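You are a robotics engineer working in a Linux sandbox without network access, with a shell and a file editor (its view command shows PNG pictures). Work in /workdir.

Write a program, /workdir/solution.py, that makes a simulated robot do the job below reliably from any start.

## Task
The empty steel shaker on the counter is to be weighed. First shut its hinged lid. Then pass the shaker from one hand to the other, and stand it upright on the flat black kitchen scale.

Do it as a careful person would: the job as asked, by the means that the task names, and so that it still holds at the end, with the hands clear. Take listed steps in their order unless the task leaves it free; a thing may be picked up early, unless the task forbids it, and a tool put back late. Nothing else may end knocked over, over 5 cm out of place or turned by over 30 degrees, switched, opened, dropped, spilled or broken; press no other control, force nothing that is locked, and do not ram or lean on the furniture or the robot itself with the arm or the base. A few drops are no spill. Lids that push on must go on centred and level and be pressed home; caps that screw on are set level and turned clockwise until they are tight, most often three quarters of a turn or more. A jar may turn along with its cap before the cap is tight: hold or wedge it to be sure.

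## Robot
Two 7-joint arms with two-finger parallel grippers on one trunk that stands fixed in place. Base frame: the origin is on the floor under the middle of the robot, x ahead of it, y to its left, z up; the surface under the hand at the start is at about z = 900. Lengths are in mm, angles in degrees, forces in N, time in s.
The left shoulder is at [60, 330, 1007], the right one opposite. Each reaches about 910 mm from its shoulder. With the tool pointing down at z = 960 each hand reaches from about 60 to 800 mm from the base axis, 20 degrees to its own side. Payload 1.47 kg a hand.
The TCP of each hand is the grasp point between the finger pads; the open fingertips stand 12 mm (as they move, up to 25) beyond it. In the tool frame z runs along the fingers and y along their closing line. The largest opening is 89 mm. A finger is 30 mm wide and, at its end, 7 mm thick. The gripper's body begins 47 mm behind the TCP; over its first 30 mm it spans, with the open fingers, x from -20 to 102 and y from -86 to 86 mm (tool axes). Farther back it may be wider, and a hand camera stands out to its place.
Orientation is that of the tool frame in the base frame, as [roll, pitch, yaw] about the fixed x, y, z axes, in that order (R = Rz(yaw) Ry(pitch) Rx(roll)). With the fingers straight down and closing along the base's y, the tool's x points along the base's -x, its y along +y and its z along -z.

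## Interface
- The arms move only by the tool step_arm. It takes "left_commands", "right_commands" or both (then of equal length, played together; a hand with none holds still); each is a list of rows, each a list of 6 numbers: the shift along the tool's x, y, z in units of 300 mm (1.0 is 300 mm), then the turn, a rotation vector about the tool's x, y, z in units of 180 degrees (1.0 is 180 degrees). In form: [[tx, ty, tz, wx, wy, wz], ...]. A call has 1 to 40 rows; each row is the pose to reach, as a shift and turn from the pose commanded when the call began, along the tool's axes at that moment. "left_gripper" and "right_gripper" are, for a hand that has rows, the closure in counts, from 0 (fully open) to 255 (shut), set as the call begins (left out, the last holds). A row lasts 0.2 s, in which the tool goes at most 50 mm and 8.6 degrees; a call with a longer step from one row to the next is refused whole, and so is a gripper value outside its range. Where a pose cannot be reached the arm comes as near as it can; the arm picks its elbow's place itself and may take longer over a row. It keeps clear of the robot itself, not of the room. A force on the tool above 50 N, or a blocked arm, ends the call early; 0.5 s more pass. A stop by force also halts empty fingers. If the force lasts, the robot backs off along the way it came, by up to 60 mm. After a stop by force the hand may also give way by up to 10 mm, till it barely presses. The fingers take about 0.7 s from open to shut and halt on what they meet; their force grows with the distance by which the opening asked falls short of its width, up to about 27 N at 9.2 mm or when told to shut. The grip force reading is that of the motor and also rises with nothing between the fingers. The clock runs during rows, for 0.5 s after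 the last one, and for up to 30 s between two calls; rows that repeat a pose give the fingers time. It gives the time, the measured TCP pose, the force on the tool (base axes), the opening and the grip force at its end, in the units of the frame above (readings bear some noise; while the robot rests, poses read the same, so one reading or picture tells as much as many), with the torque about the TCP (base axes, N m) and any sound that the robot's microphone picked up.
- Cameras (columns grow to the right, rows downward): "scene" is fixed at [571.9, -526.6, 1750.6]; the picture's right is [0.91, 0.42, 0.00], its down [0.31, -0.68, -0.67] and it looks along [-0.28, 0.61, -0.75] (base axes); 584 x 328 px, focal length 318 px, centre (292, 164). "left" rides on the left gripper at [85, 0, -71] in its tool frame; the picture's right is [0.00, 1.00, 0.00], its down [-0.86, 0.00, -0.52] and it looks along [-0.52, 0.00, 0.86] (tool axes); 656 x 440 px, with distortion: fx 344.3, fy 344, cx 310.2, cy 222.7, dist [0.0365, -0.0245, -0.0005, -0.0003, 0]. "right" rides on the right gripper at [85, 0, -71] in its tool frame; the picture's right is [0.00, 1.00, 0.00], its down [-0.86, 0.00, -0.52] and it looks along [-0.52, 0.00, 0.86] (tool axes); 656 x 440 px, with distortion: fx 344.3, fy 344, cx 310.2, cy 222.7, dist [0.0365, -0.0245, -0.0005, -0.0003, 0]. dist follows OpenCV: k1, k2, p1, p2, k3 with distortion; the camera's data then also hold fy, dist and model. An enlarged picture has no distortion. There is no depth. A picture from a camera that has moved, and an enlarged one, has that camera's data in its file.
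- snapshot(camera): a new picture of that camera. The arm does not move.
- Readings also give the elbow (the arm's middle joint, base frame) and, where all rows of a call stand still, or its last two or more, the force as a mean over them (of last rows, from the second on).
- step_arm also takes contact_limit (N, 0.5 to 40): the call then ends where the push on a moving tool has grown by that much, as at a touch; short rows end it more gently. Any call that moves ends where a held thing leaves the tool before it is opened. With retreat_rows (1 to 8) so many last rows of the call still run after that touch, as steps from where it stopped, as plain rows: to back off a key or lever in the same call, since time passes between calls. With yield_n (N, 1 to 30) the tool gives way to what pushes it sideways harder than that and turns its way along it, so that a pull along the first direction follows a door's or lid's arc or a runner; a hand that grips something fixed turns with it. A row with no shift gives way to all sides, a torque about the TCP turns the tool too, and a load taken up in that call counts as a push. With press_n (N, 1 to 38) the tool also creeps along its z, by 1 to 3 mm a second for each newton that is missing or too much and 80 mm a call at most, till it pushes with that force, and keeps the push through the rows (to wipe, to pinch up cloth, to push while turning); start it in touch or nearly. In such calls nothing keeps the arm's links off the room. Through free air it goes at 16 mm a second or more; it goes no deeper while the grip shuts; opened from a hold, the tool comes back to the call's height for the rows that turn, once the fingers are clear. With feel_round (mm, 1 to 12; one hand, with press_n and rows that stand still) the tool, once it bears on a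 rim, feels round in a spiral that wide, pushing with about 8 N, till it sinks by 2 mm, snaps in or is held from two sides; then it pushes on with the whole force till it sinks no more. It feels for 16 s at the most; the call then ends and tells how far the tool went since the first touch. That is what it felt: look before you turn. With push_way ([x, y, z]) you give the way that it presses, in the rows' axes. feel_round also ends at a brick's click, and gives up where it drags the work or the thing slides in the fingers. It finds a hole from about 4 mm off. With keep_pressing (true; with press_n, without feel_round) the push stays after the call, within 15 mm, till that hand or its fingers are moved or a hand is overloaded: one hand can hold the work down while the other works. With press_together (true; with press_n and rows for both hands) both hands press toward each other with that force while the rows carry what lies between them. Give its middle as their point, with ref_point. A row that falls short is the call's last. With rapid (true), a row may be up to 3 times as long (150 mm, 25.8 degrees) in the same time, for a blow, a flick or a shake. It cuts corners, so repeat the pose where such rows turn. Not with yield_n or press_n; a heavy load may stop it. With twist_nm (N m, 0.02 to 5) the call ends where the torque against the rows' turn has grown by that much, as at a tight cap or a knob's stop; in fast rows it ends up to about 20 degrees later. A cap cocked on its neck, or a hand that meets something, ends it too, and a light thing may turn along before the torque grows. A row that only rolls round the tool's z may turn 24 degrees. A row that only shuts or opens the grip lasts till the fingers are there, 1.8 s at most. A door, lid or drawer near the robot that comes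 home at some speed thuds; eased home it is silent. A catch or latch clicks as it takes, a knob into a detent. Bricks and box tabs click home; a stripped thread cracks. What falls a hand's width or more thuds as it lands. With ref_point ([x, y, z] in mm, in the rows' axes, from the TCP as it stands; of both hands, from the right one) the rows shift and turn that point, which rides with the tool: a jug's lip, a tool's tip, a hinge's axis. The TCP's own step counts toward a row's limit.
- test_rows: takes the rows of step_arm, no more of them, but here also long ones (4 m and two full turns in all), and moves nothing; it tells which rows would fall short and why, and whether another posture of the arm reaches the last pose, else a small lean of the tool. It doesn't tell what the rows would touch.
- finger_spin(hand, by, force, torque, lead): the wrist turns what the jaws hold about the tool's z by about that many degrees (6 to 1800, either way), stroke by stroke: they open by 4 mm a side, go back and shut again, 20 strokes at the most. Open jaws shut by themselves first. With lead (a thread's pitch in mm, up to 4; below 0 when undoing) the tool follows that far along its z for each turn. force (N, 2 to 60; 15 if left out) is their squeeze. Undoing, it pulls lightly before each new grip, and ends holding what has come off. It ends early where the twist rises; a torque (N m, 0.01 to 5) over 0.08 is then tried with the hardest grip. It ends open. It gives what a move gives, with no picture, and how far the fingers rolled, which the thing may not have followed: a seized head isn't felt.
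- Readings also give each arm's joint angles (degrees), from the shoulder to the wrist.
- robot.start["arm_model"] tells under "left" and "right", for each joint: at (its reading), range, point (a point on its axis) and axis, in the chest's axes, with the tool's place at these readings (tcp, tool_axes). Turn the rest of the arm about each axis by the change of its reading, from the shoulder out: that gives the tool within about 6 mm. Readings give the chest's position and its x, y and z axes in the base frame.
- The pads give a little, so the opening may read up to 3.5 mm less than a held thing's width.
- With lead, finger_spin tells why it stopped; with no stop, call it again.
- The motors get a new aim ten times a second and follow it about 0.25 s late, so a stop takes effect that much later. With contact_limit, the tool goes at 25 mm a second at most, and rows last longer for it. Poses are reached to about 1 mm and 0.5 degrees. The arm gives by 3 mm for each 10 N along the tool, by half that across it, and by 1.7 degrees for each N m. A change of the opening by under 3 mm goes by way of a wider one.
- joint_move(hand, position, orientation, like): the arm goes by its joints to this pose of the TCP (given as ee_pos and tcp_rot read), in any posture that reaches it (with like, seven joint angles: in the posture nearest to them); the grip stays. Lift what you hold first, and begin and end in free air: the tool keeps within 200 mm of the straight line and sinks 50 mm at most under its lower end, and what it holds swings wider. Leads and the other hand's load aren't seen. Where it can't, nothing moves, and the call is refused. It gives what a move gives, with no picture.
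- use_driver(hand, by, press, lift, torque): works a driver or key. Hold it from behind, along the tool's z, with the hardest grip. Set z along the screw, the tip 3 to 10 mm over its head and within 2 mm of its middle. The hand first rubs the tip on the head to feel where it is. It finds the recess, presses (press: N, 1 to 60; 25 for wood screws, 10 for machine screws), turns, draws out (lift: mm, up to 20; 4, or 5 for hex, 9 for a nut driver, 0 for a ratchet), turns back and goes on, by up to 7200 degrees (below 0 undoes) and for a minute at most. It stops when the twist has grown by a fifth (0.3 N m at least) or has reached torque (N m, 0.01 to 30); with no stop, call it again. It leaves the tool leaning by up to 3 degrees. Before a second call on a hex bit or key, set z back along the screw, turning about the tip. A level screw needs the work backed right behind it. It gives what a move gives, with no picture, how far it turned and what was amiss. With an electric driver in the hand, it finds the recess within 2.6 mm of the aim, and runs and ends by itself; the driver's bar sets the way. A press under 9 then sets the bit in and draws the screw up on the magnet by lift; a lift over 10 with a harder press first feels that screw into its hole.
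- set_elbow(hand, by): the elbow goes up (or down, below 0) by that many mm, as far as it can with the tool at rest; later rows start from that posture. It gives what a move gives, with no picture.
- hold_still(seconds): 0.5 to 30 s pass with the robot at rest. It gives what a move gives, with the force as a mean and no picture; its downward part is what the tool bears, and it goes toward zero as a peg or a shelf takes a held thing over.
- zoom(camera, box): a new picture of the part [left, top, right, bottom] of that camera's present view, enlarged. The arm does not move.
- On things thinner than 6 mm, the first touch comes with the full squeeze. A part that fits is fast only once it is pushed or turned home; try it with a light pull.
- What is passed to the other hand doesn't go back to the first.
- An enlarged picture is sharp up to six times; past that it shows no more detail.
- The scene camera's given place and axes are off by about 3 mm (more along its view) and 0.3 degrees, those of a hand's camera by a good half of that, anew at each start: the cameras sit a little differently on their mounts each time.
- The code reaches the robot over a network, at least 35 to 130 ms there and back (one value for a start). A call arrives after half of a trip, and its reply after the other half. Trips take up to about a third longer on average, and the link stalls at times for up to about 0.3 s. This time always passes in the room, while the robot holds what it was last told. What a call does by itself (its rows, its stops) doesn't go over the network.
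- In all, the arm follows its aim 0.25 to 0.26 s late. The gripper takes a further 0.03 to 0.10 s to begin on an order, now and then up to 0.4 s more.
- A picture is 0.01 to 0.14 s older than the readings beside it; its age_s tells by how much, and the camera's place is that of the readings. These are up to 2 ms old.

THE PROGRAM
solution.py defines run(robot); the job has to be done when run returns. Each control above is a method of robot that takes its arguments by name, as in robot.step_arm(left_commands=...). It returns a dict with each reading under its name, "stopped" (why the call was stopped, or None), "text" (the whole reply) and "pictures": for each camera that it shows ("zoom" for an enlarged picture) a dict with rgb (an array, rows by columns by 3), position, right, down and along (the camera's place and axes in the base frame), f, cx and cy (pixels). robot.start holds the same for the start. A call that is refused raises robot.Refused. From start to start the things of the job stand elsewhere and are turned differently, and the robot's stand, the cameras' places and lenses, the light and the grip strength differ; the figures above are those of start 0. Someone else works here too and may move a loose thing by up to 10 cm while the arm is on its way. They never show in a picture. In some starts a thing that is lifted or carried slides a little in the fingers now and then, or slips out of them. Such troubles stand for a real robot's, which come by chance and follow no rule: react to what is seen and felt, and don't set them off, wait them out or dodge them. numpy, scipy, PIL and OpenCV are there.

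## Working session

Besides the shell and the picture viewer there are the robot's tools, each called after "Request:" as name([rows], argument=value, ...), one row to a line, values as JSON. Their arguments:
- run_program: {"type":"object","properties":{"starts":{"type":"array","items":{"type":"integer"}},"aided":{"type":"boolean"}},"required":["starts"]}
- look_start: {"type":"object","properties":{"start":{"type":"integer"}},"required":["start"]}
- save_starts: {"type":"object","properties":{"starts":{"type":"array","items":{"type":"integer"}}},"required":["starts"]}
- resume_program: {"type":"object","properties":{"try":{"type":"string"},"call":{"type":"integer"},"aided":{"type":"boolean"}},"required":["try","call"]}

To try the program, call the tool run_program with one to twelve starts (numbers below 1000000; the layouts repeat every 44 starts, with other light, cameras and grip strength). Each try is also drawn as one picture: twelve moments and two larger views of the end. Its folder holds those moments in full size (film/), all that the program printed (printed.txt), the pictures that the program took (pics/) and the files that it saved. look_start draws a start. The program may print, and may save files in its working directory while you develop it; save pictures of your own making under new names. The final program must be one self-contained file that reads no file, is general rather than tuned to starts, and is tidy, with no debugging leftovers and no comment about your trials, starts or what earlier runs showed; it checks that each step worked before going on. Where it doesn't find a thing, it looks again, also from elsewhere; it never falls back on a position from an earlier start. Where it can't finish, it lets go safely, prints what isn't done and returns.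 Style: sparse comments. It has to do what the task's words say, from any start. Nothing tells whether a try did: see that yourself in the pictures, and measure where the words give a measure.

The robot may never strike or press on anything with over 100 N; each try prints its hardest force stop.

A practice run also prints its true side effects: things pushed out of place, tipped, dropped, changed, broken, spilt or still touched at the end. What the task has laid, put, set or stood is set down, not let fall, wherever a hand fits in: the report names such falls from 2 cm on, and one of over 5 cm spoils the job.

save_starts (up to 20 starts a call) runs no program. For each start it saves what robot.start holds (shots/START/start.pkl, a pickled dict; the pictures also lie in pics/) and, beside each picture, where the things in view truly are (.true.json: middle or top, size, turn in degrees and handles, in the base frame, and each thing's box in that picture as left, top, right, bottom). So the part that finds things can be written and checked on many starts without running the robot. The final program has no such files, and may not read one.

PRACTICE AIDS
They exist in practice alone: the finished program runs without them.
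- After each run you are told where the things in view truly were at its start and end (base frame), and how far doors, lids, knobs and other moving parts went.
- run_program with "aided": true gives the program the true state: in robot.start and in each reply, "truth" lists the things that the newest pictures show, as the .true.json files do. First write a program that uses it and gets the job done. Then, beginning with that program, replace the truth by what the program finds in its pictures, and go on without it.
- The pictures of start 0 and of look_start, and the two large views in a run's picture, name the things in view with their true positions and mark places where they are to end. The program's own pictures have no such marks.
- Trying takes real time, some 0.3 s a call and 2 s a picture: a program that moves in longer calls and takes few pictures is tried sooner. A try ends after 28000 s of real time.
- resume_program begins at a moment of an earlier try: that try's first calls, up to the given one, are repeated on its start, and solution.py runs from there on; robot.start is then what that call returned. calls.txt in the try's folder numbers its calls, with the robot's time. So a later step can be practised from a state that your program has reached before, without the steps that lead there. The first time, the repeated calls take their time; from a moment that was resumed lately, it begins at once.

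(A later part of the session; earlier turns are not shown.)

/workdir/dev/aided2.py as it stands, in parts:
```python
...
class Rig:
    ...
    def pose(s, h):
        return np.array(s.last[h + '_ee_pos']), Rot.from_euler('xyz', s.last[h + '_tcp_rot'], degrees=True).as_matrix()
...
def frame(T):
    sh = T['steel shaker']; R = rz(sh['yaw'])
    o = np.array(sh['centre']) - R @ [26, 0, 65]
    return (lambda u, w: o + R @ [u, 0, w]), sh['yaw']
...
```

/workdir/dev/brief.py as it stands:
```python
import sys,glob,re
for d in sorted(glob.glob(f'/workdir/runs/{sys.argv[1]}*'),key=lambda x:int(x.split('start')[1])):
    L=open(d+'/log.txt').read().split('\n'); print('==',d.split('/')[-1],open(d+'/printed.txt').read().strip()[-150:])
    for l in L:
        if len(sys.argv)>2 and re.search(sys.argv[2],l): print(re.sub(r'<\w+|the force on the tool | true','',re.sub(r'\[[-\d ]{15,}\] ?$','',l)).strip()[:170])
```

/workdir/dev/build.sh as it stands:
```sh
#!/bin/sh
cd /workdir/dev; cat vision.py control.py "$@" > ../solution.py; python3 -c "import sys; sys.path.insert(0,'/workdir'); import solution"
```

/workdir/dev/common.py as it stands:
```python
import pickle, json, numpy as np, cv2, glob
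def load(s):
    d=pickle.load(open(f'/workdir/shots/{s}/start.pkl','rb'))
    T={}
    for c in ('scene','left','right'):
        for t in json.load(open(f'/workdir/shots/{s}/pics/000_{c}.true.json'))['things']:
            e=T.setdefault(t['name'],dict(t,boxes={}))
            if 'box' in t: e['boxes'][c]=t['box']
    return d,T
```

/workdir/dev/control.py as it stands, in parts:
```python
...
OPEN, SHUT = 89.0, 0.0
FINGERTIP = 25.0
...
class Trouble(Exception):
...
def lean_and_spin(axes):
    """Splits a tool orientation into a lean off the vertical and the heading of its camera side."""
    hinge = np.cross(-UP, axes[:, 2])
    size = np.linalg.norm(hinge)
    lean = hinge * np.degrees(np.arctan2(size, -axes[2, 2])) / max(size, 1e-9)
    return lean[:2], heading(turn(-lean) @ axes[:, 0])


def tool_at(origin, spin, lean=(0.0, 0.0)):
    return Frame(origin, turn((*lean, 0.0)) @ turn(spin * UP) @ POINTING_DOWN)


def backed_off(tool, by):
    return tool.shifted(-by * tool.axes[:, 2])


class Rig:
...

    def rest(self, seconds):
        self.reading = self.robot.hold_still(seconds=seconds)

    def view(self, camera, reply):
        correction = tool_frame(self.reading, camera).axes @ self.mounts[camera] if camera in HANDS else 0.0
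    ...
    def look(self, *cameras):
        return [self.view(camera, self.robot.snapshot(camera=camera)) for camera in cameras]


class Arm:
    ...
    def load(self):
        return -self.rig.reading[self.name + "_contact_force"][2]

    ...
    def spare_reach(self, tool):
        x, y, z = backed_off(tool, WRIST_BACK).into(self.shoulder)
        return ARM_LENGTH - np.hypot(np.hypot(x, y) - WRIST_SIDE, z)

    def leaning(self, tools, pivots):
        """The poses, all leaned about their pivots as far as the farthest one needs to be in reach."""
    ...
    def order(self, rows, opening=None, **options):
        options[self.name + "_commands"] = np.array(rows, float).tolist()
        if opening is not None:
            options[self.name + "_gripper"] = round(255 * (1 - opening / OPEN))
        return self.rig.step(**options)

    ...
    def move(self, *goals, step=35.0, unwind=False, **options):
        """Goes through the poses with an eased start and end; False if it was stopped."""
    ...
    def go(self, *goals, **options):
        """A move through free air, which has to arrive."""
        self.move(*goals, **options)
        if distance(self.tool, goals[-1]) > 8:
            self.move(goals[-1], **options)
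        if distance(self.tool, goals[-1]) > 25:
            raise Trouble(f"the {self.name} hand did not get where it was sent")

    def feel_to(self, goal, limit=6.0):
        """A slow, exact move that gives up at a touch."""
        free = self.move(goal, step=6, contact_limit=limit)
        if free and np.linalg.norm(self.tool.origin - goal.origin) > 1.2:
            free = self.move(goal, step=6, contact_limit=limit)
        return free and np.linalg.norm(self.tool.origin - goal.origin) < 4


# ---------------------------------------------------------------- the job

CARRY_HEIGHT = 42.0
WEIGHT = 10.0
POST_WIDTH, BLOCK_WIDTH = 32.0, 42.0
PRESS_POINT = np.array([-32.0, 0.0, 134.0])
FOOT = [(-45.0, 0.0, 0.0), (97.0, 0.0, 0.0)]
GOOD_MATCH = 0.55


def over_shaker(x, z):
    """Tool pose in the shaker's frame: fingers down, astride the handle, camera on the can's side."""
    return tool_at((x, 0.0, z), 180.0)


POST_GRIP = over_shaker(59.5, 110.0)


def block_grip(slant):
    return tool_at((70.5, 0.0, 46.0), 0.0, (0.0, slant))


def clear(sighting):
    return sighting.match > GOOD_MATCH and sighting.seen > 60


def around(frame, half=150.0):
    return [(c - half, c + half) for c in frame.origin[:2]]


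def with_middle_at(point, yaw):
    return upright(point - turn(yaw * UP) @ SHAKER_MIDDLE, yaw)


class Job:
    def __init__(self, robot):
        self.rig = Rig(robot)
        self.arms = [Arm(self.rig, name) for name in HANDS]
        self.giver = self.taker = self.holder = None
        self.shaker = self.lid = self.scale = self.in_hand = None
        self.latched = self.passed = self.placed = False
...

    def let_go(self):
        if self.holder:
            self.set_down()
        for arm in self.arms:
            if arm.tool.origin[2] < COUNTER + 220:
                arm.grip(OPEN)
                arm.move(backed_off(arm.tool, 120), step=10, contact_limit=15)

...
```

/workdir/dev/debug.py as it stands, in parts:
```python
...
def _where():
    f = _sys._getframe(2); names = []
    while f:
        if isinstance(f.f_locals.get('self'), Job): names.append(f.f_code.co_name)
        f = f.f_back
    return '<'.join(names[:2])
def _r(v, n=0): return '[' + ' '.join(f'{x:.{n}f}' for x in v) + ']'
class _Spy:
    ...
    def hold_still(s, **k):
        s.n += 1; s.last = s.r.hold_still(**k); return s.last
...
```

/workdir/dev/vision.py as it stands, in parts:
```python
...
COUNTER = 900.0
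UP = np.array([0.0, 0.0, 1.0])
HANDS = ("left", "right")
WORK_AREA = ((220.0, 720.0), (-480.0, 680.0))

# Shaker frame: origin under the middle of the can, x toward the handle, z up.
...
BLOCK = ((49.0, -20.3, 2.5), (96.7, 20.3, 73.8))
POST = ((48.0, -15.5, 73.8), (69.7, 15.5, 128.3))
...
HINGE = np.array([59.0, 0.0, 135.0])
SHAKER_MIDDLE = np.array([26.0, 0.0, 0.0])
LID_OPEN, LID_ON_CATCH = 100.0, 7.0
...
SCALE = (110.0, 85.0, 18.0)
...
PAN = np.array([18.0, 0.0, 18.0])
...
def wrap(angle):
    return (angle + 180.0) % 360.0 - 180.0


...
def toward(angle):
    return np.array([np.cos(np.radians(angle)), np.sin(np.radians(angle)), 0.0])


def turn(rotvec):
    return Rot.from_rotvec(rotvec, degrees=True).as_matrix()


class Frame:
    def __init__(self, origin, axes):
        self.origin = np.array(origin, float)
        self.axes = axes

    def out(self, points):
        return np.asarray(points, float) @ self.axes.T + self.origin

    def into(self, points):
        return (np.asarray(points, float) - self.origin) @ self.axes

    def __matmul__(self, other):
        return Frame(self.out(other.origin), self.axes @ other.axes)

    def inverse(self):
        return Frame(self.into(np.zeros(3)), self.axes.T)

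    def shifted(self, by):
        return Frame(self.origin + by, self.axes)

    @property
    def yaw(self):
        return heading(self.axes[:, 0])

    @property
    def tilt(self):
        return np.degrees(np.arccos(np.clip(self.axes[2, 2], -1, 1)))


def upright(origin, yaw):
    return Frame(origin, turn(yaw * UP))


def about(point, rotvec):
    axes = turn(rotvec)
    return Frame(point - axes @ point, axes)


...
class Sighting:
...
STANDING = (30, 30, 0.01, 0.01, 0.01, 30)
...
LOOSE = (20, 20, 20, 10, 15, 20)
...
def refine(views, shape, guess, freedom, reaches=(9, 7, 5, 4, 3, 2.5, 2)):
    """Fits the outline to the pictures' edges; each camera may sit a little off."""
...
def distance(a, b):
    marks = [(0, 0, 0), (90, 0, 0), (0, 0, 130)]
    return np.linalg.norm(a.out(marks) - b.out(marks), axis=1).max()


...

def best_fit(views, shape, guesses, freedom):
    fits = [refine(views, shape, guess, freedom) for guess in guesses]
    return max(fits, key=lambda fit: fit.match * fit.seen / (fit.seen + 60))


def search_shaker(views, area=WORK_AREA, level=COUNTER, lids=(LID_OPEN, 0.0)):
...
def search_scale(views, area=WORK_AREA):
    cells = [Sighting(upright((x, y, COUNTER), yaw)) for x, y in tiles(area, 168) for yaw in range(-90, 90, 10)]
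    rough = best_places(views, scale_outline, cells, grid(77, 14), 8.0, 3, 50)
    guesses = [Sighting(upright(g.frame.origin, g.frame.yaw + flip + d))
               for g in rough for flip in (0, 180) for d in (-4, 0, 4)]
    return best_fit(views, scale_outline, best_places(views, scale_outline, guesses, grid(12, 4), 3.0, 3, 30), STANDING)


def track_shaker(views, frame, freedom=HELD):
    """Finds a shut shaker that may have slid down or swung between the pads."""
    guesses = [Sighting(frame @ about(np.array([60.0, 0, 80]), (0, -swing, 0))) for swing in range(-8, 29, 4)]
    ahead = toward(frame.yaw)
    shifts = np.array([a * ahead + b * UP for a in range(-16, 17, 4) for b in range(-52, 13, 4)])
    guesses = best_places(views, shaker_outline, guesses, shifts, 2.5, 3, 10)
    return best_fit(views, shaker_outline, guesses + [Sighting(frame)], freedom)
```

```bash
cd /workdir; cp dev/control.py dev/control_v1.py; python3 - <<'EOF'
import sys; sys.path.insert(0,'/workdir/dev')
from common import *
import collections
agg=collections.defaultdict(list)
for s in range(32):
    st,t=load(s)
    c0=np.array(t['steel shaker']['centre'][:2]); p0=np.array(t['kitchen scale pan']['top'][:2])
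    for n,e in t.items():
        c=e.get('centre') or e.get('top')
        if c is None: continue
        agg[n].append([*c,*(e.get('size',[0,0,0])+[0])[:3],np.linalg.norm(c0-c[:2]),np.linalg.norm(p0-c[:2])])
    agg['L'].append([*st['left_ee_pos'],*st['left_tcp_rot'],0,0]); agg['R'].append([*st['right_ee_pos'],*st['right_tcp_rot'],0,0])
for n,v in agg.items():
    v=np.array(v); print(n[:28].ljust(28),len(v),v.min(0).round().astype(int).tolist(),v.max(0).round().astype(int).tolist()[:6])
EOF
```

```text
shaker lid                   32 [335, -61, 1088, 0, 0, 0, 33, 169] [623, 484, 1088, 0, 0, 0]
steel shaker                 32 [337, -33, 965, 144, 92, 130, 0, 198] [590, 512, 965, 144, 92, 130]
kitchen scale pan            32 [422, -348, 918, 146, 140, 0, 198, 0] [603, 87, 918, 146, 140, 0]
kitchen scale tare button    29 [318, -330, 919, 0, 0, 0, 231, 118] [499, 32, 919, 0, 0, 0]
kitchen scale                25 [404, -275, 909, 170, 220, 18, 195, 18] [540, 87, 909, 170, 220, 18]
L                            32 [153, 57, 1251, -180, 0, -180, 0, 0] [387, 608, 1344, 180, 0, 180]
R                            32 [278, -330, 1251, -180, 0, -180, 0, 0] [460, 60, 1326, 180, 0, 180]
plastic cup                  4 [400, 710, 944, 66, 66, 88, 366, 691] [500, 760, 944, 66, 66, 88]
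lane four send button        3 [611, -62, 902, 0, 0, 0, 218, 201] [661, -12, 902, 0, 0, 0]
sponge                       3 [370, -560, 916, 0, 0, 0, 781, 327] [420, -560, 916, 0, 0, 0]
lane three send button       2 [607, 170, 902, 0, 0, 0, 192, 368] [607, 170, 902, 0, 0, 0]
```

```bash
cd /workdir; python3 - <<'EOF'
p='dev/control.py'; s=open(p).read()
def rep(a,b):
    global s
    assert s.count(a)==1,(s.count(a),a)
    s=s.replace(a,b)
rep('''    def rest(self, seconds):
        self.reading = self.robot.hold_still(seconds=seconds)

''','')
rep('''        """A move through free air, which has to arrive."""
        self.move(*goals, **options)
        if distance(self.tool, goals[-1]) > 8:
            self.move(goals[-1], **options)
        if distance(self.tool, goals[-1]) > 25:
            raise''','''        """A move through free air, which has to arrive; a blocked hand goes back."""
        start = self.tool
        self.move(*goals, **options)
        if distance(self.tool, goals[-1]) > 8 and np.linalg.norm(self.force) < 15:
            self.move(goals[-1], **options)
        if distance(self.tool, goals[-1]) > 25:
            if np.linalg.norm(self.force) > 5:
                self.move(start, **options)
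            raise''')
rep('''    @property
    def load(self):
        return -self.rig.reading[self.name + "_contact_force"][2]
''','''    @property
    def force(self):
        return self.rig.reading[self.name + "_contact_force"]

    @property
    def load(self):
        return -self.force[2]
''')
head,_=s.split('# ---------------------------------------------------------------- the job')
s=head+'''# ---------------------------------------------------------------- the job

CARRY_HEIGHT = 42.0
LEAST_WEIGHT = 4.0
POST_WIDTH, BLOCK_WIDTH = 32.0, 42.0
PRESS_POINT = np.array([-32.0, 0.0, 134.0])
MOST_PRESS = 24.0
MOST_SLANT = 44.0
TOE, HEEL = np.array([-45.0, 0.0, 0.0]), np.array([97.0, 0.0, 0.0])
GOOD_MATCH = 0.55
LOOKOUTS = ((-30, 190, 290), (-140, 230, 340), (40, 270, 300))


def over_shaker(x, z):
    """Tool pose in the shaker's frame: fingers down, astride the handle, camera on the can's side."""
    return tool_at((x, 0.0, z), 180.0)


def behind_handle(x, z, slant):
    """Tool pose in the shaker's frame: fingers slanting in from the handle's side, camera underneath."""
    return tool_at((x, 0.0, z), 0.0, (0.0, slant))


def clear(sighting):
    return sighting.match > GOOD_MATCH and sighting.seen > 60


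def around(frame, half=150.0):
    return [(c - half, c + half) for c in frame.origin[:2]]


def with_middle_at(point, yaw):
    return upright(point - turn(yaw * UP) @ SHAKER_MIDDLE, yaw)


class Job:
    def __init__(self, robot):
        self.rig = Rig(robot)
        self.arms = [Arm(self.rig, name) for name in HANDS]
        self.giver = self.taker = self.holder = None
        self.shaker = self.lid = self.scale = self.in_hand = None
        self.latched = self.passed = self.placed = False

    # ---- finding things

    def survey(self):
        views = [self.rig.view(camera, self.rig.reading) for camera in CAMERAS]
        for post in ((340, 200), (300, 420), (420, 280), None):
            shaker, scale = search_shaker(views), search_scale(views)
            if clear(shaker) and clear(scale):
                break
            if post is None:
                raise Trouble("the scale was not found" if clear(shaker) else "the shaker was not found")
            for arm in sorted(self.arms, key=lambda a: a.side * a.tool.origin[1]):
                arm.go(Frame((post[0], arm.side * post[1], COUNTER + 370), arm.tool.axes))
            views = self.rig.look(*CAMERAS)
        self.shaker, self.lid, self.scale = shaker.frame, LID_OPEN, scale.frame
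        self.giver, self.taker = self.arms if self.shaker.origin[1] > self.scale.origin[1] else self.arms[::-1]

    def watch(self, arm, point, lookout=LOOKOUTS[0]):
        """Points the hand's camera at a spot on the counter, from the hand's own side."""
        tool = tool_at(point + np.multiply(lookout, (1, arm.side, 1)), arm.side * 90, (-arm.side * 10, 0))
        arm.go(*arm.leaning([tool], [point]), unwind=True, opening=OPEN)

    def ever_wider(self, arm, cameras, thing):
        """Views and where to search them: near the thing's last place, then anywhere and from elsewhere."""
        yield self.rig.look(*cameras), around(thing)
        yield self.rig.look(*CAMERAS), around(thing)
        for lookout in LOOKOUTS[::-1]:
            self.watch(arm, thing.origin, lookout)
            yield self.rig.look(*CAMERAS), WORK_AREA

    def find_scale(self, arm):
        for views, area in self.ever_wider(arm, (arm.name,) if self.holder else HANDS, self.scale):
            for view in views:
                view.blocks.append((self.shaker, [BLOCK, POST, ((-42, -42, 0), (42, 42, 135))]))
            found = refine(views, scale_outline, Sighting(self.scale), STANDING)
            if found.match < 0.75:
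                found = search_scale(views, area)
            if clear(found):
                self.scale = found.frame
                return
        raise Trouble("the scale was lost from sight")

    def find_shaker(self, arm):
        """Finds the shaker standing free: on the counter or, once passed, on the scale or across its edge."""
        lids = (0.0,) if self.latched else (LID_OPEN, LID_ON_CATCH, 0.0)
        for views, area in self.ever_wider(arm, HANDS if self.passed else (arm.name,), self.shaker):
            found = search_shaker(views, area, COUNTER, lids)
            if self.passed:
                on_scale = search_shaker(views, around(self.scale, 100), COUNTER + SCALE[2], lids)
                found = max(found, on_scale, key=merit)
                askew = track_shaker(views, found.frame.shifted(15 * UP), LOOSE)
                if askew.frame.tilt > 4:
                    found = max(found, askew, key=merit)
            if clear(found):
                self.shaker, self.lid = found.frame, found.lid
                return
        raise Trouble("the shaker was not found standing")

    def inspect(self):
        """Looks at the shaker from just above it, until it is seen where it was expected."""
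        arm = self.giver
        for _ in range(5):
            expected = self.shaker
            tool = expected @ over_shaker(-10, 300 if self.lid == LID_OPEN else 235)
            tool, = arm.leaning([tool], [expected.out((0, 0, 120))])
            arm.go(tool, unwind=True, opening=OPEN)
            self.find_shaker(arm)
            if distance(expected, self.shaker) < 15:
                if distance(arm.tool, tool) > 25:
                    arm.go(tool, unwind=True)
                return
        raise Trouble("the shaker was never seen twice in the same place")

    def still_there(self, arm):
        cameras = HANDS if self.passed else (arm.name,)
        freedom = LOOSE if self.shaker.tilt > 1 else STANDING
        found = refine(self.rig.look(*cameras), shaker_outline, Sighting(self.shaker), freedom)
        there = found.match > GOOD_MATCH and distance(found.frame, self.shaker) < 7
        if there:
            self.shaker = found.frame
        return there

    # ---- the lid

    def fingertip_poses(self, points):
        tools = [self.shaker @ over_shaker(x, z + FINGERTIP) for x, _, z in points]
        return self.giver.leaning(tools, self.shaker.out(points))

    def tip_lid(self):
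        """Sweeps the shut fingers against the lid's back until it lies on its catch."""
        sweep = [HINGE + turn((0, angle, 0)) @ (-85, 0, 4) + (10, 0, 0) for angle in (90, 75, 60, 45)]
        above, *stroke, away = self.fingertip_poses([(112, 0, 275), (112, 0, 218), *sweep, (0, 0, 275)])
        self.giver.go(above, opening=SHUT)
        if self.giver.move(*stroke, step=8, contact_limit=8):
            self.giver.go(away)
        else:
            self.giver.go(backed_off(self.giver.tool, 60))

    def press_lid(self):
        """Presses the lid into its catch; True if it was heard, or both felt and seen, to be home."""
        arm, before = self.giver, self.shaker
        high, near, deep = self.fingertip_poses([PRESS_POINT + rise * UP for rise in (70, 30, -6)])
        arm.go(high, near, opening=SHUT)
        clicked = level = False
        if not arm.move(deep, step=3, contact_limit=3):
            for depth in [4] + [1] * 18:
                arm.order([[0, 0, z / 300, 0, 0, 0] for z in np.linspace(0, depth, 2 * depth + 2)[1:]])
                clicked = "click" in self.rig.reading["text"]
                if clicked or -arm.load > MOST_PRESS or self.rig.reading["stopped"]:
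                    break
            level = before.into(arm.tool.out((0, 0, FINGERTIP)))[2] < PRESS_POINT[2] + 5
        arm.go(high)
        self.inspect()
        return clicked or (level and self.lid == 0 and distance(before, self.shaker) < 8)

    def shut_lid(self):
        self.inspect()
        for _ in range(7):
            if self.lid == LID_OPEN:
                self.tip_lid()
                self.inspect()
            elif self.press_lid():
                self.latched = True
                return
        raise Trouble("the lid's catch did not take")

    # ---- holding and carrying

    def take_hold(self, arm):
        self.holder, self.in_hand = arm, arm.tool.inverse() @ self.shaker

    def move_held(self, *goals, **options):
        free = self.holder.move(*goals, **options)
        self.shaker = self.holder.tool @ self.in_hand
        return free and self.holder.load > LEAST_WEIGHT

    def level_under(self, point):
        over_scale = (np.abs(self.scale.into(point)[:2]) < SCALE[:2]).all()
        return COUNTER + SCALE[2] * over_scale

    def landing(self):
        """Where the held shaker will stand once it is lowered onto its toe and rocked flat."""
        toe, yaw = self.shaker.out(TOE), self.shaker.yaw
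        return upright(np.r_[toe[:2], self.level_under(toe)] - TOE[0] * toward(yaw), yaw)

    def check_hold(self):
        """Measures how the shaker sits in the fingers; True if it hangs clear of what is under it."""
        if self.holder.width < POST_WIDTH - 6:
            return False
        found = track_shaker(self.rig.look(*HANDS), self.shaker)
        if not clear(found):
            return False
        self.shaker = found.frame
        self.take_hold(self.holder)
        return all(point[2] > self.level_under(point) + 5 for point in self.shaker.out([TOE, HEEL]))

    def pick_up(self, arm, grip):
        """Takes the standing shaker by the post under its hinge and lifts it."""
        arm.go(self.shaker @ backed_off(grip, 70), opening=70)
        if not self.still_there(arm):
            return False
        if arm.feel_to(self.shaker @ grip) and self.still_there(arm):
            arm.grip(SHUT)
            if abs(arm.width - POST_WIDTH) < 3:
                self.take_hold(arm)
                rise = COUNTER + CARRY_HEIGHT - self.shaker.origin[2]
                if self.move_held(arm.tool.shifted(rise * UP), step=8):
                    return True
                self.set_down()
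                return False
            arm.grip(70)
        arm.go(backed_off(arm.tool, 75), step=20)
        return False

    def carrying_pose(self, spot, yaw):
        """The tool pose that holds the shaker over the spot, as level as the hand's own slant allows."""
        shaker = with_middle_at(np.r_[spot[:2], COUNTER + CARRY_HEIGHT], yaw)
        tool = shaker @ self.in_hand.inverse()
        droop = max(np.linalg.norm(lean_and_spin(tool.axes)[0]) - MOST_SLANT, 0)
        return (about(shaker.out(TOE), -droop * shaker.axes[:, 1]) @ tool).shifted(-min(droop, 12) * UP)

    def carry(self, spot, yaw):
        """It stops as soon as the load changes."""
        here = self.carrying_pose(self.landing().out(SHAKER_MIDDLE), self.shaker.yaw)
        return self.move_held(here, self.carrying_pose(spot, yaw), step=15, unwind=True, contact_limit=5)

    def set_down(self):
        """Lowers the shaker until what is under it bears it, lets go and backs off."""
        arm, landing = self.holder, self.landing()
        on_toe = arm.tool.shifted(landing.out(TOE) - self.shaker.out(TOE))
        flat = Frame(landing.out(self.shaker.into(arm.tool.origin)), arm.tool.axes)
        way = [on_toe, flat, flat.shifted((COUNTER - 5 - landing.origin[2]) * UP)]
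        for _ in range(3):
            way = [pose for pose in way if pose.origin[2] < arm.tool.origin[2]]
            borne = arm.load < 2 and arm.tool.origin[2] < flat.origin[2] + 3
            if borne or not way or arm.width < POST_WIDTH - 6:
                break
            self.move_held(*way, step=2, contact_limit=max(arm.load, 0) + 2)
        arm.grip(OPEN)
        self.holder, self.shaker = None, landing
        arm.go(backed_off(arm.tool, 80), step=20)

    # ---- the hand-over

    def meeting_point(self):
        """The spot over bare counter nearest to the scale that the giver reaches with ease."""
        side = self.giver.side
        corners = self.scale.out([(x * SCALE[0], y * SCALE[1], 0) for x in (-1, 1) for y in (-1, 1)])
        nearest = (side * corners[:, 1]).max() + 105
        spots = [(min(self.scale.origin[0], 500), side * y) for y in np.arange(nearest, nearest + 300, 10)]
        reach = [self.giver.spare_reach(tool_at((x, y - 35 * side, COUNTER + 235), 90 * side)) for x, y in spots]
        return np.array(spots[np.argmax(np.minimum(reach, 20))])

    def hand_over(self, most_tilt):
        giver, taker = self.giver, self.taker
        if not self.check_hold() or self.shaker.tilt > most_tilt:
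            return False
        grip = behind_handle(70.5, 46.0, 42 + 0.7 * self.shaker.tilt)
        taker.go(self.shaker @ backed_off(grip, 150), self.shaker @ backed_off(grip, 75), opening=OPEN)
        if self.check_hold() and taker.feel_to(self.shaker @ grip):
            aimed_at = self.shaker
            if self.check_hold() and distance(aimed_at, self.shaker) < 6:
                taker.grip(SHUT)
                if abs(taker.width - BLOCK_WIDTH) < 3 and self.check_hold():
                    self.take_hold(taker)
                    giver.grip(70)
                    self.passed = True
                    giver.go(backed_off(giver.tool, 75), step=20)
                    return True
                taker.grip(OPEN)
        taker.go(backed_off(taker.tool, 80), step=20)
        return False

    def pass_shaker(self):
        for attempt in range(8):
            if self.pick_up(self.giver, over_shaker(59.5, 110.0)):
                self.find_scale(self.taker)
                if self.carry(self.meeting_point(), 90 * self.taker.side) and self.hand_over(8 + 3 * attempt):
                    return
                self.watch(self.taker, self.scale.origin)
                self.check_hold()
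                self.set_down()
            self.inspect()
        raise Trouble("the shaker could not be handed over")

    # ---- the scale

    def bring_over_pan(self):
        """Carries the shaker until it is seen hanging over the pan's middle, or the hold fails."""
        for attempt in range(5):
            if not self.check_hold() or self.shaker.tilt > 15:
                return
            middle = self.landing().out(SHAKER_MIDDLE)
            if np.linalg.norm((self.scale.out(PAN) - middle)[:2]) < 40:
                self.find_scale(self.giver)
            if np.linalg.norm((self.scale.out(PAN) - middle)[:2]) < 3 + 2 * attempt:
                return
            yaw = self.scale.yaw + 90 * round(wrap(90 * self.taker.side - self.scale.yaw) / 90)
            self.move_held(self.carrying_pose(middle, self.shaker.yaw), step=6)
            self.carry(self.scale.out(PAN), yaw)
        self.check_hold()

    def stands_on_pan(self):
        self.watch(self.taker, self.shaker.out(SHAKER_MIDDLE))
        self.find_shaker(self.taker)
        self.find_scale(self.taker)
        off = self.scale.into(self.shaker.out(SHAKER_MIDDLE)) - PAN
        return np.abs(off[:2]).max() < 14 and abs(off[2]) < 5 and self.shaker.tilt < 4

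    def place(self):
        self.watch(self.giver, np.r_[(self.shaker.origin + self.scale.origin)[:2] / 2, COUNTER])
        for _ in range(8):
            if self.holder or self.pick_up(self.taker, behind_handle(71.0, 112.0, 35.0)):
                self.bring_over_pan()
                self.set_down()
            if self.stands_on_pan():
                self.placed = True
                return
        raise Trouble("the shaker could not be stood on the pan")

    def work(self):
        self.survey()
        self.watch(self.taker, self.scale.origin)
        self.shut_lid()
        self.pass_shaker()
        self.place()
'''+s[s.index('\n    def let_go(self):'):]
open(p,'w').write(s)
p='dev/vision.py'; s=open(p).read()
rep('HANDS = ("left", "right")\n','HANDS = ("left", "right")\nCAMERAS = ("scene", *HANDS)\n')
rep('''def best_fit(views, shape, guesses, freedom):
    fits = [refine(views, shape, guess, freedom) for guess in guesses]
    return max(fits, key=lambda fit: fit.match * fit.seen / (fit.seen + 60))
''','''def merit(fit):
    return fit.match * fit.seen / (fit.seen + 60)


def best_fit(views, shape, guesses, freedom):
    return max((refine(views, shape, guess, freedom) for guess in guesses), key=merit)
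''')
open(p,'w').write(s)
EOF
sed -i "s/return '<'.join(names\[:2\])/return '<'.join([n for n in names if n not in ('move_held','ever_wider')][:2])/" dev/debug.py
dev/build.sh debug.py
```

```text
(no output)
```

Request:
run_program(starts=[0,12,6,21], aided=true)

```text
start 0: the program ran to its end; ended at 117 s after 63 calls; force stops 0; side effects: none; picture: runs/011_start0/film.png
truly, at the start (base frame, mm): shaker lid middle [380.0, 209.0, 1088.0], turned to 100.0 degrees (shut 0.0, open 100.0); steel shaker middle [405.0, 233.0, 965.0], turned -136.0 degrees; kitchen scale pan top [460.0, -150.0, 918.0], turned -90.0 degrees; kitchen scale tare button middle [356.0, -205.0, 919.0], slid to -0.0 (shut 0.0, open 2.0); kitchen scale middle [442.0, -150.0, 909.0], turned -90.0 degrees
truly, at the end (base frame, mm): shaker lid middle [458.0, -132.0, 1045.0], turned to -0.0 degrees (shut 0.0, open 100.0); steel shaker middle [458.0, -151.0, 983.0], turned -90.0 degrees; kitchen scale tare button middle [356.0, -205.0, 919.0], slid to -0.0 (shut 0.0, open 2.0); kitchen scale middle [442.0, -150.0, 909.0], turned -90.0 degrees; lane three send button middle [657.0, 170.0, 902.0], slid to -0.0 (shut 0.0, open 2.0); lane five send button middle [679.0, -294.0, 902.0], slid to -0.0 (shut 0.0, open 2.0); sponge middle [420.0, -610.0, 916.0]; lane four send button middle [661.0, -61.0, 902.0], slid to -0.0 (shut 0.0, open 2.0)
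truly, parts that move: shaker lid turns from 0 (shut) to 100 (open) degrees: 100 at the start, -0 to 100 on the way, -0 at the end; kitchen scale tare button slides from 0 (shut) to 2 (open) mm: -0 at the start, -0 to -0 on the way, -0 at the end; lane five send button slides from 0 (shut) to 2 (open) mm: -0 at the start, -0 to -0 on the way, -0 at the end; lane three send button slides from 0 (shut) to 2 (open) mm: -0 at the start, -0 to -0 on the way, -0 at the end; lane two send button slides from 0 (shut) to 2 (open) mm: -0 at the start, -0 to -0 on the way, -0 at the end; lane four send button slides from 0 (shut) to 2 (open) mm: -0 at the start, -0 to -0 on the way, -0 at the end; lane six send button slides from 0 (shut) to 2 (open) mm: -0 at the start, -0 to -0 on the way, -0 at the end
Done: the lid is shut, and the shaker has changed hands and stands on the scale.

start 12: the program ran to its end; ended at 155 s after 91 calls; force stops 0; side effects: none; picture: runs/011_start12/film.png
truly, at the start (base frame, mm): shaker lid middle [414.0, -61.0, 1088.0], turned to 100.0 degrees (shut 0.0, open 100.0); steel shaker middle [395.0, -33.0, 965.0], turned -55.0 degrees; kitchen scale pan top [458.0, -266.0, 918.0], turned -90.0 degrees; kitchen scale tare button middle [354.0, -321.0, 919.0], slid to -0.0 (shut 0.0, open 2.0); kitchen scale middle [440.0, -266.0, 909.0], turned -90.0 degrees; lane three send button middle [607.0, 170.0, 902.0], slid to -0.0 (shut 0.0, open 2.0); lane four send button middle [611.0, -62.0, 902.0], slid to -0.0 (shut 0.0, open 2.0)
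truly, at the end (base frame, mm): shaker lid middle [459.0, -249.0, 1045.0], turned to -0.0 degrees (shut 0.0, open 100.0); steel shaker middle [459.0, -269.0, 983.0], turned -90.0 degrees; kitchen scale tare button middle [354.0, -321.0, 919.0], slid to -0.0 (shut 0.0, open 2.0); sponge middle [370.0, -610.0, 916.0]; kitchen scale middle [440.0, -266.0, 909.0], turned -90.0 degrees; lane four send button middle [611.0, -62.0, 902.0], slid to -0.0 (shut 0.0, open 2.0); lane three send button middle [607.0, 170.0, 902.0], slid to -0.0 (shut 0.0, open 2.0); lane six send button middle [663.0, -527.0, 902.0], slid to -0.0 (shut 0.0, open 2.0); lane five send button middle [629.0, -294.0, 902.0], slid to -0.0 (shut 0.0, open 2.0); sugar syrup pump middle [665.0, -810.0, 1093.0], slid to -0.0 (shut 0.0, open 18.0)
truly, parts that move: shaker lid turns from 0 (shut) to 100 (open) degrees: 100 at the start, -0 to 100 on the way, -0 at the end; kitchen scale tare button slides from 0 (shut) to 2 (open) mm: -0 at the start, -0 to -0 on the way, -0 at the end; lane three send button slides from 0 (shut) to 2 (open) mm: -0 at the start, -0 to -0 on the way, -0 at the end; lane four send button slides from 0 (shut) to 2 (open) mm: -0 at the start, -0 to -0 on the way, -0 at the end; lane six send button slides from 0 (shut) to 2 (open) mm: -0 at the start, -0 to -0 on the way, -0 at the end; lane five send button slides from 0 (shut) to 2 (open) mm: -0 at the start, -0 to -0 on the way, -0 at the end; sugar syrup pump slides from 0 (shut) to 18 (open) mm: -0 at the start, -0 to -0 on the way, -0 at the end
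Done: the lid is shut, and the shaker has changed hands and stands on the scale.

start 6: the program ran to its end; ended at 131 s after 75 calls; force stops 0; side effects: none; picture: runs/011_start6/film.png
truly, at the start (base frame, mm): shaker lid middle [449.0, 235.0, 1088.0], turned to 100.0 degrees (shut 0.0, open 100.0); steel shaker middle [483.0, 231.0, 965.0], turned 174.0 degrees; kitchen scale pan top [508.0, -223.0, 918.0], turned -90.0 degrees; kitchen scale tare button middle [404.0, -278.0, 919.0], slid to -0.0 (shut 0.0, open 2.0); kitchen scale middle [490.0, -223.0, 909.0], turned -90.0 degrees
truly, at the end (base frame, mm): shaker lid middle [508.0, -211.0, 1045.0], turned to -0.0 degrees (shut 0.0, open 100.0); steel shaker middle [508.0, -231.0, 983.0], turned -90.0 degrees; kitchen scale tare button middle [404.0, -278.0, 919.0], slid to -0.0 (shut 0.0, open 2.0); sponge middle [420.0, -560.0, 916.0]; kitchen scale middle [490.0, -223.0, 909.0], turned -90.0 degrees; lane three send button middle [657.0, 220.0, 902.0], slid to -0.0 (shut 0.0, open 2.0); lane four send button middle [661.0, -12.0, 902.0], slid to -0.0 (shut 0.0, open 2.0); lane six send button middle [713.0, -477.0, 902.0], slid to -0.0 (shut 0.0, open 2.0); lane five send button middle [679.0, -244.0, 902.0], slid to -0.0 (shut 0.0, open 2.0)
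truly, parts that move: shaker lid turns from 0 (shut) to 100 (open) degrees: 100 at the start, -0 to 100 on the way, -0 at the end; kitchen scale tare button slides from 0 (shut) to 2 (open) mm: -0 at the start, -0 to -0 on the way, -0 at the end; lane six send button slides from 0 (shut) to 2 (open) mm: -0 at the start, -0 to -0 on the way, -0 at the end; lane five send button slides from 0 (shut) to 2 (open) mm: -0 at the start, -0 to -0 on the way, -0 at the end; lane three send button slides from 0 (shut) to 2 (open) mm: -0 at the start, -0 to -0 on the way, -0 at the end; lane two send button slides from 0 (shut) to 2 (open) mm: -0 at the start, -0 to -0 on the way, -0 at the end; lane four send button slides from 0 (shut) to 2 (open) mm: -0 at the start, -0 to -0 on the way, -0 at the end
Done: the lid is shut, and the shaker has changed hands and stands on the scale.

start 21: the program ran to its end; ended at 114 s after 63 calls; force stops 1, the hardest at 50 N; side effects: none; picture: runs/011_start21/film.png
truly, at the start (base frame, mm): shaker lid middle [623.0, 108.0, 1088.0], turned to 100.0 degrees (shut 0.0, open 100.0); steel shaker middle [590.0, 116.0, 965.0], turned -14.0 degrees; kitchen scale pan top [558.0, -261.0, 918.0], turned -90.0 degrees; kitchen scale tare button middle [454.0, -316.0, 919.0], slid to -0.0 (shut 0.0, open 2.0); kitchen scale middle [540.0, -261.0, 909.0], turned -90.0 degrees
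truly, at the end (base frame, mm): shaker lid middle [557.0, -239.0, 1045.0], turned to -0.0 degrees (shut 0.0, open 100.0); steel shaker middle [557.0, -258.0, 983.0], turned -90.0 degrees; kitchen scale tare button middle [454.0, -316.0, 919.0], slid to -0.0 (shut 0.0, open 2.0); sponge middle [470.0, -610.0, 916.0]; kitchen scale middle [540.0, -261.0, 909.0], turned -90.0 degrees; lane three send button middle [707.0, 170.0, 902.0], slid to -0.0 (shut 0.0, open 2.0); lane six send button middle [763.0, -527.0, 902.0], slid to -0.0 (shut 0.0, open 2.0); lane four send button middle [711.0, -61.0, 902.0], slid to -0.0 (shut 0.0, open 2.0); lane five send button middle [729.0, -294.0, 902.0], slid to -0.0 (shut 0.0, open 2.0)
truly, parts that move: shaker lid turns from 0 (shut) to 100 (open) degrees: 100 at the start, -0 to 100 on the way, -0 at the end; kitchen scale tare button slides from 0 (shut) to 2 (open) mm: -0 at the start, -0 to -0 on the way, -0 at the end; lane six send button slides from 0 (shut) to 2 (open) mm: -0 at the start, -0 to -0 on the way, -0 at the end; lane five send button slides from 0 (shut) to 2 (open) mm: -0 at the start, -0 to -0 on the way, -0 at the end; lane three send button slides from 0 (shut) to 2 (open) mm: -0 at the start, -0 to -0 on the way, -0 at the end; lane four send button slides from 0 (shut) to 2 (open) mm: -0 at the start, -0 to -0 on the way, -0 at the end; lane two send button slides from 0 (shut) to 2 (open) mm: -0 at the start, -0 to -0 on the way, -0 at the end
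Done: the lid is shut, and the shaker has changed hands and stands on the scale.
```

```bash
cd /workdir; python3 dev/brief.py 011_start21 'press_lid l'; python3 dev/brief.py 011_start0 'press_lid l' | tail -6;  python3 dev/brief.py 011_start12 '.' | tail -52;  python3 dev/brief.py 011_start6 '.' | tail -19
```

```text
== 011_start21 Done: the lid is shut, and the shaker has changed hands and stands on the scale.
23 51.1 inspect l [555 126 1135] [163 -0 -0] F[-1 0 -0] T0.05 w88.9/0
== 011_start0 Done: the lid is shut, and the shaker has changed hands and stands on the scale.
21 53.9 inspect l [433 257 1134] [42 -0 -0] F[-0 -1 -1] T0.05 w88.7/0
30 68.0 pick_up l [416 -61 1052] [125 0 0] F[0 0 -10] T0.25 w32.1/22
> find_scale scale 1 [459.4 -265.2 918.0] yaw 0.2 tilt 0.0 lid 0 m 0.93/164 ERR[1.4 0.8 0.0]
32 70.3 carry l [442 -68 1052] [91 0 -0] F[1 -0 -9] T0.21 w32.1/22
> check_hold track_shaker 2 [441.8 -39.4 938.6] yaw -90.0 tilt 4.0 lid 0 m 0.84/287 ERR[1.2 0.2 0.8] -1.0 tilt 5 lid -0.0
35 74.1 hand_over r [441 -130 1044] [-90 41 0] F[-0 -0 -1] T0.03 w88.9/0
> check_hold track_shaker 2 [442.0 -46.9 937.1] yaw -89.7 tilt 8.8 lid 0 m 0.93/265 ERR[1.2 0.5 1.1] -0.7 tilt 9 lid -0.0
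38 78.5 hand_over r [443 -84 989] [-90 36 0] F[-0 1 0] T0.07 w88.9/0
39 79.7 hand_over r [443 -84 989] [-90 36 0] F[-0 -0 -0] T0.01 w88.9/0
> check_hold track_shaker 2 [442.3 -55.0 935.9] yaw -89.8 tilt 12.4 lid 0 m 0.89/177 ERR[3.1 -0.3 1.0] -0.8 tilt 12 lid -0.0
42 82.1 hand_over r [442 -130 1054] [-90 36 0] F[0 0 -0] T0.05 w88.9/0
43 85.3 watch r [411 -456 1191] [-90 10 0] F[1 -0 0] T0.01 w88.9/0
> check_hold track_shaker 2 [442.3 -52.3 934.2] yaw -89.8 tilt 11.5 lid 0 m 0.89/323 ERR[0.8 0.7 -0.1] -0.8 tilt 13 lid -0.0
46 92.4 set_down l [442 -92 1014] [91 0 -0] F[-0 1 -5] T0.13 w32.1/22 [32 19 20 86 -7 76 143] STOP  changed by as much as was a
47 94.1 set_down l [442 -92 1014] [91 0 -0] F[2 3 -4] T0.05 w32.1/22 [32 19 20 86 -7 76 143] STOP  changed by as much as was a
48 95.7 set_down l [442 -93 1015] [91 -0 -1] F[3 0 -4] T0.06 w32.1/22 [32 19 20 86 -7 76 143] STOP  changed by as much as was a
49 96.9 set_down l [440 -94 1015] [90 -0 -0] F[0 1 0] T0.02 w88.9/0
50 98.8 set_down l [440 -93 1095] [90 -0 -0] F[1 0 0] T0.03 w88.9/0
51 100.4 inspect l [442 -17 1135] [90 0 0] F[-0 -1 -0] T0.03 w88.9/0
> find_shaker search_shaker 1 [442.8 -57.8 900.0] yaw -89.0 tilt 0.0 lid 0 m 0.85/231 ERR[0.8 2.5 0.0] 1.0 tilt 0 lid -0.0
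53 102.4 pick_up l [444 -92 1080] [91 0 0] F[0 -0 0] T0.04 w69.6/0
> still_there refine 1 [442.5 -58.3 900.0] yaw -89.4 tilt 0.0 lid 0 m 0.91/102 ERR[1.3 1.8 0.0] 0.6 tilt 0 lid -0.0
55 106.3 pick_up l [442 -92 1010] [91 0 0] F[1 0 -0] T0.03 w69.6/0
> still_there refine 1 [442.4 -58.4 900.0] yaw -89.8 tilt 0.0 lid 0 m 0.90/78 ERR[1.4 1.5 0.0] 0.2 tilt 0 lid -0.0
57 107.7 pick_up l [442 -93 1010] [91 0 0] F[1 -3 -0] T0.21 w31.9/22
58 109.9 pick_up l [443 -92 1052] [91 -0 0] F[-0 -0 -10] T0.21 w31.9/22
> find_scale scale 1 [459.1 -264.7 918.0] yaw -0.1 tilt 0.0 lid 0 m 0.95/164 ERR[1.1 1.3 0.0]
60 111.7 carry l [441 -69 1052] [91 0 0] F[-1 0 -10] T0.18 w31.9/21
> check_hold track_shaker 2 [441.0 -39.5 938.8] yaw -89.6 tilt 3.8 lid 0 m 0.85/279 ERR[0.6 0.7 -0.1] -0.6 tilt 5 lid -0.0
63 115.5 hand_over r [442 -130 1044] [-90 41 0] F[0 0 -0] T0.05 w88.9/0
> check_hold track_shaker 2 [440.9 -43.6 938.2] yaw -89.3 tilt 5.7 lid 0 m 0.95/261 ERR[1.6 0.6 0.0] -0.3 tilt 7 lid -0.0
66 119.9 hand_over r [442 -84 988] [-89 39 1] F[1 -0 0] T0.01 w88.9/0
> check_hold track_shaker 2 [440.8 -48.1 938.9] yaw -89.1 tilt 8.1 lid 0 m 0.90/175 ERR[3.0 0.6 2.5] -0.1 tilt 7 lid -0.0
69 122.1 hand_over r [441 -84 988] [-89 39 1] F[-2 -0 0] T0.08 w41.8/22
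> check_hold track_shaker 2 [441.1 -43.9 937.2] yaw -89.1 tilt 6.4 lid 0 m 0.91/136 ERR[0.9 0.8 0.4] -0.1 tilt 7 lid -0.0
72 124.0 hand_over l [440 -69 1052] [91 0 0] F[1 0 -0] T0.04 w69.6/0
73 125.8 hand_over l [441 -69 1127] [91 0 0] F[-0 -0 -0] T0.04 w69.6/0
74 127.6 watch l [411 48 1189] [90 -10 -0] F[0 -1 1] T0.02 w88.9/0
> check_hold track_shaker 2 [441.2 -44.0 931.8] yaw -89.0 tilt 9.4 lid 0 m 0.84/292 ERR[-0.1 0.9 -1.0] -0.0 tilt 11 lid -0.0
77 129.5 bring_over_pan r [441 -89 993] [-89 44 1] F[0 -0 -11] T0.36 w41.8/23
78 139.0 carry r [460 -310 990] [-90 45 0] F[0 0 -10] T0.32 w41.8/22
> check_hold track_shaker 2 [459.7 -268.1 939.9] yaw -89.7 tilt 5.7 lid 0 m 0.77/299 ERR[0.3 0.1 -1.1] 0.3 tilt 5 lid -0.0
> find_scale scale 1 [459.8 -268.0 918.0] yaw -0.1 tilt 0.0 lid 0 m 0.92/143 ERR[1.8 -2.0 -0.0]
82 143.9 set_down r [459 -315 965] [-90 45 0] F[-0 -0 -4] T0.03 w41.8/22 [0 -3 -20 127 42 79 52] STOP  changed by as much as was a
83 145.3 set_down r [459 -315 966] [-90 45 0] F[1 0 -3] T0.05 w41.8/22 [0 -4 -20 128 41 78 53] STOP  changed by as much as was a
84 146.6 set_down r [460 -314 966] [-90 45 0] F[-0 -1 -4] T0.15 w41.8/22 [0 -4 -20 128 41 78 53] STOP  changed by as much as was a
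85 148.0 set_down r [460 -314 965] [-90 44 1] F[-0 -0 0] T0.02 w88.8/0
86 150.0 set_down r [460 -370 1023] [-90 44 0] F[0 0 1] T0.04 w88.8/0
87 152.2 watch r [430 -458 1209] [-90 10 -0] F[0 0 -1] T0.04 w88.8/0
> find_shaker search_shaker 2 [460.8 -265.7 900.0] yaw -90.8 tilt 0.0 lid 0 m 0.57/624 ERR[-3.3 1.3 -18.0] -0.8 tilt 0 lid -0.0
> find_shaker search_shaker 2 [460.3 -269.8 918.0] yaw -90.7 tilt 0.0 lid 0 m 0.82/624 ERR[0.8 0.9 0.0] -0.7 tilt 0 lid -0.0
> find_shaker track_shaker 2 [460.6 -270.5 918.5] yaw -90.8 tilt 0.4 lid 0 m 0.84/624 ERR[1.0 0.8 0.7] -0.8 tilt 0 lid -0.0
> find_scale scale 2 [459.5 -266.0 918.0] yaw 0.1 tilt 0.0 lid 0 m 0.92/289 ERR[1.5 -0.0 -0.0]
54 100.7 hand_over l [491 -16 1128] [90 -0 0] F[0 -0 -0] T0.04 w69.5/0
55 102.5 watch l [460 102 1190] [90 -10 -0] F[0 0 0] T0.03 w88.7/0
> check_hold track_shaker 2 [490.5 19.6 940.3] yaw -89.9 tilt 1.3 lid 0 m 0.85/284 ERR[-0.1 0.5 2.5] 0.1 tilt 1 lid -0.0
58 104.3 bring_over_pan r [491 -25 986] [-90 44 -0] F[0 1 -4] T0.31 w42.1/28
59 114.6 carry r [508 -267 984] [-90 44 -0] F[0 0 -4] T0.31 w42.1/28
> check_hold track_shaker 2 [507.3 -220.0 939.7] yaw -90.0 tilt 2.5 lid 0 m 0.77/298 ERR[1.5 0.6 0.1] -0.0 tilt 0 lid -0.0
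> find_scale scale 1 [507.2 -225.4 918.0] yaw 0.3 tilt 0.0 lid 0 m 0.97/144 ERR[-0.8 -2.4 -0.0]
63 116.6 bring_over_pan r [508 -265 988] [-90 42 -0] F[1 -1 -4] T0.37 w42.1/28
64 117.8 carry r [507 -270 988] [-90 41 -0] F[0 0 -5] T0.32 w42.1/28
> check_hold track_shaker 2 [506.6 -230.2 937.5] yaw -90.1 tilt 3.8 lid 0 m 0.80/300 ERR[0.7 -0.5 -1.3] -0.1 tilt 3 lid -0.0
> find_scale scale 1 [507.2 -225.7 918.0] yaw 0.2 tilt 0.0 lid 0 m 0.97/144 ERR[-0.8 -2.7 -0.0]
68 123.0 set_down r [508 -276 965] [-90 42 -1] F[2 -0 0] T0.10 w42.1/28 [-8 2 -5 122 44 73 58] STOP  changed by as much as was a
69 124.2 set_down r [507 -275 965] [-90 42 -0] F[-0 -0 -1] T0.06 w88.9/0
70 126.2 set_down r [507 -328 1024] [-90 42 -0] F[-0 0 -0] T0.03 w88.9/0
71 128.3 watch r [475 -419 1208] [-90 10 -0] F[-0 -0 -0] T0.03 w88.9/0
> find_shaker search_shaker 2 [507.3 -229.3 900.0] yaw -90.7 tilt 0.0 lid 0 m 0.57/622 ERR[-1.7 -1.1 -18.0] -0.7 tilt 0 lid -0.0
> find_shaker search_shaker 2 [507.0 -231.5 918.0] yaw -90.6 tilt 0.0 lid 0 m 0.81/624 ERR[0.5 -1.3 0.0] -0.6 tilt 0 lid -0.0
> find_shaker track_shaker 2 [507.1 -232.4 918.8] yaw -90.7 tilt 0.4 lid 0 m 0.83/624 ERR[0.9 -1.4 1.0] -0.7 tilt 0 lid -0.0
> find_scale scale 2 [507.6 -222.7 918.0] yaw 0.2 tilt 0.0 lid 0 m 0.95/288 ERR[-0.4 0.3 -0.0]
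```

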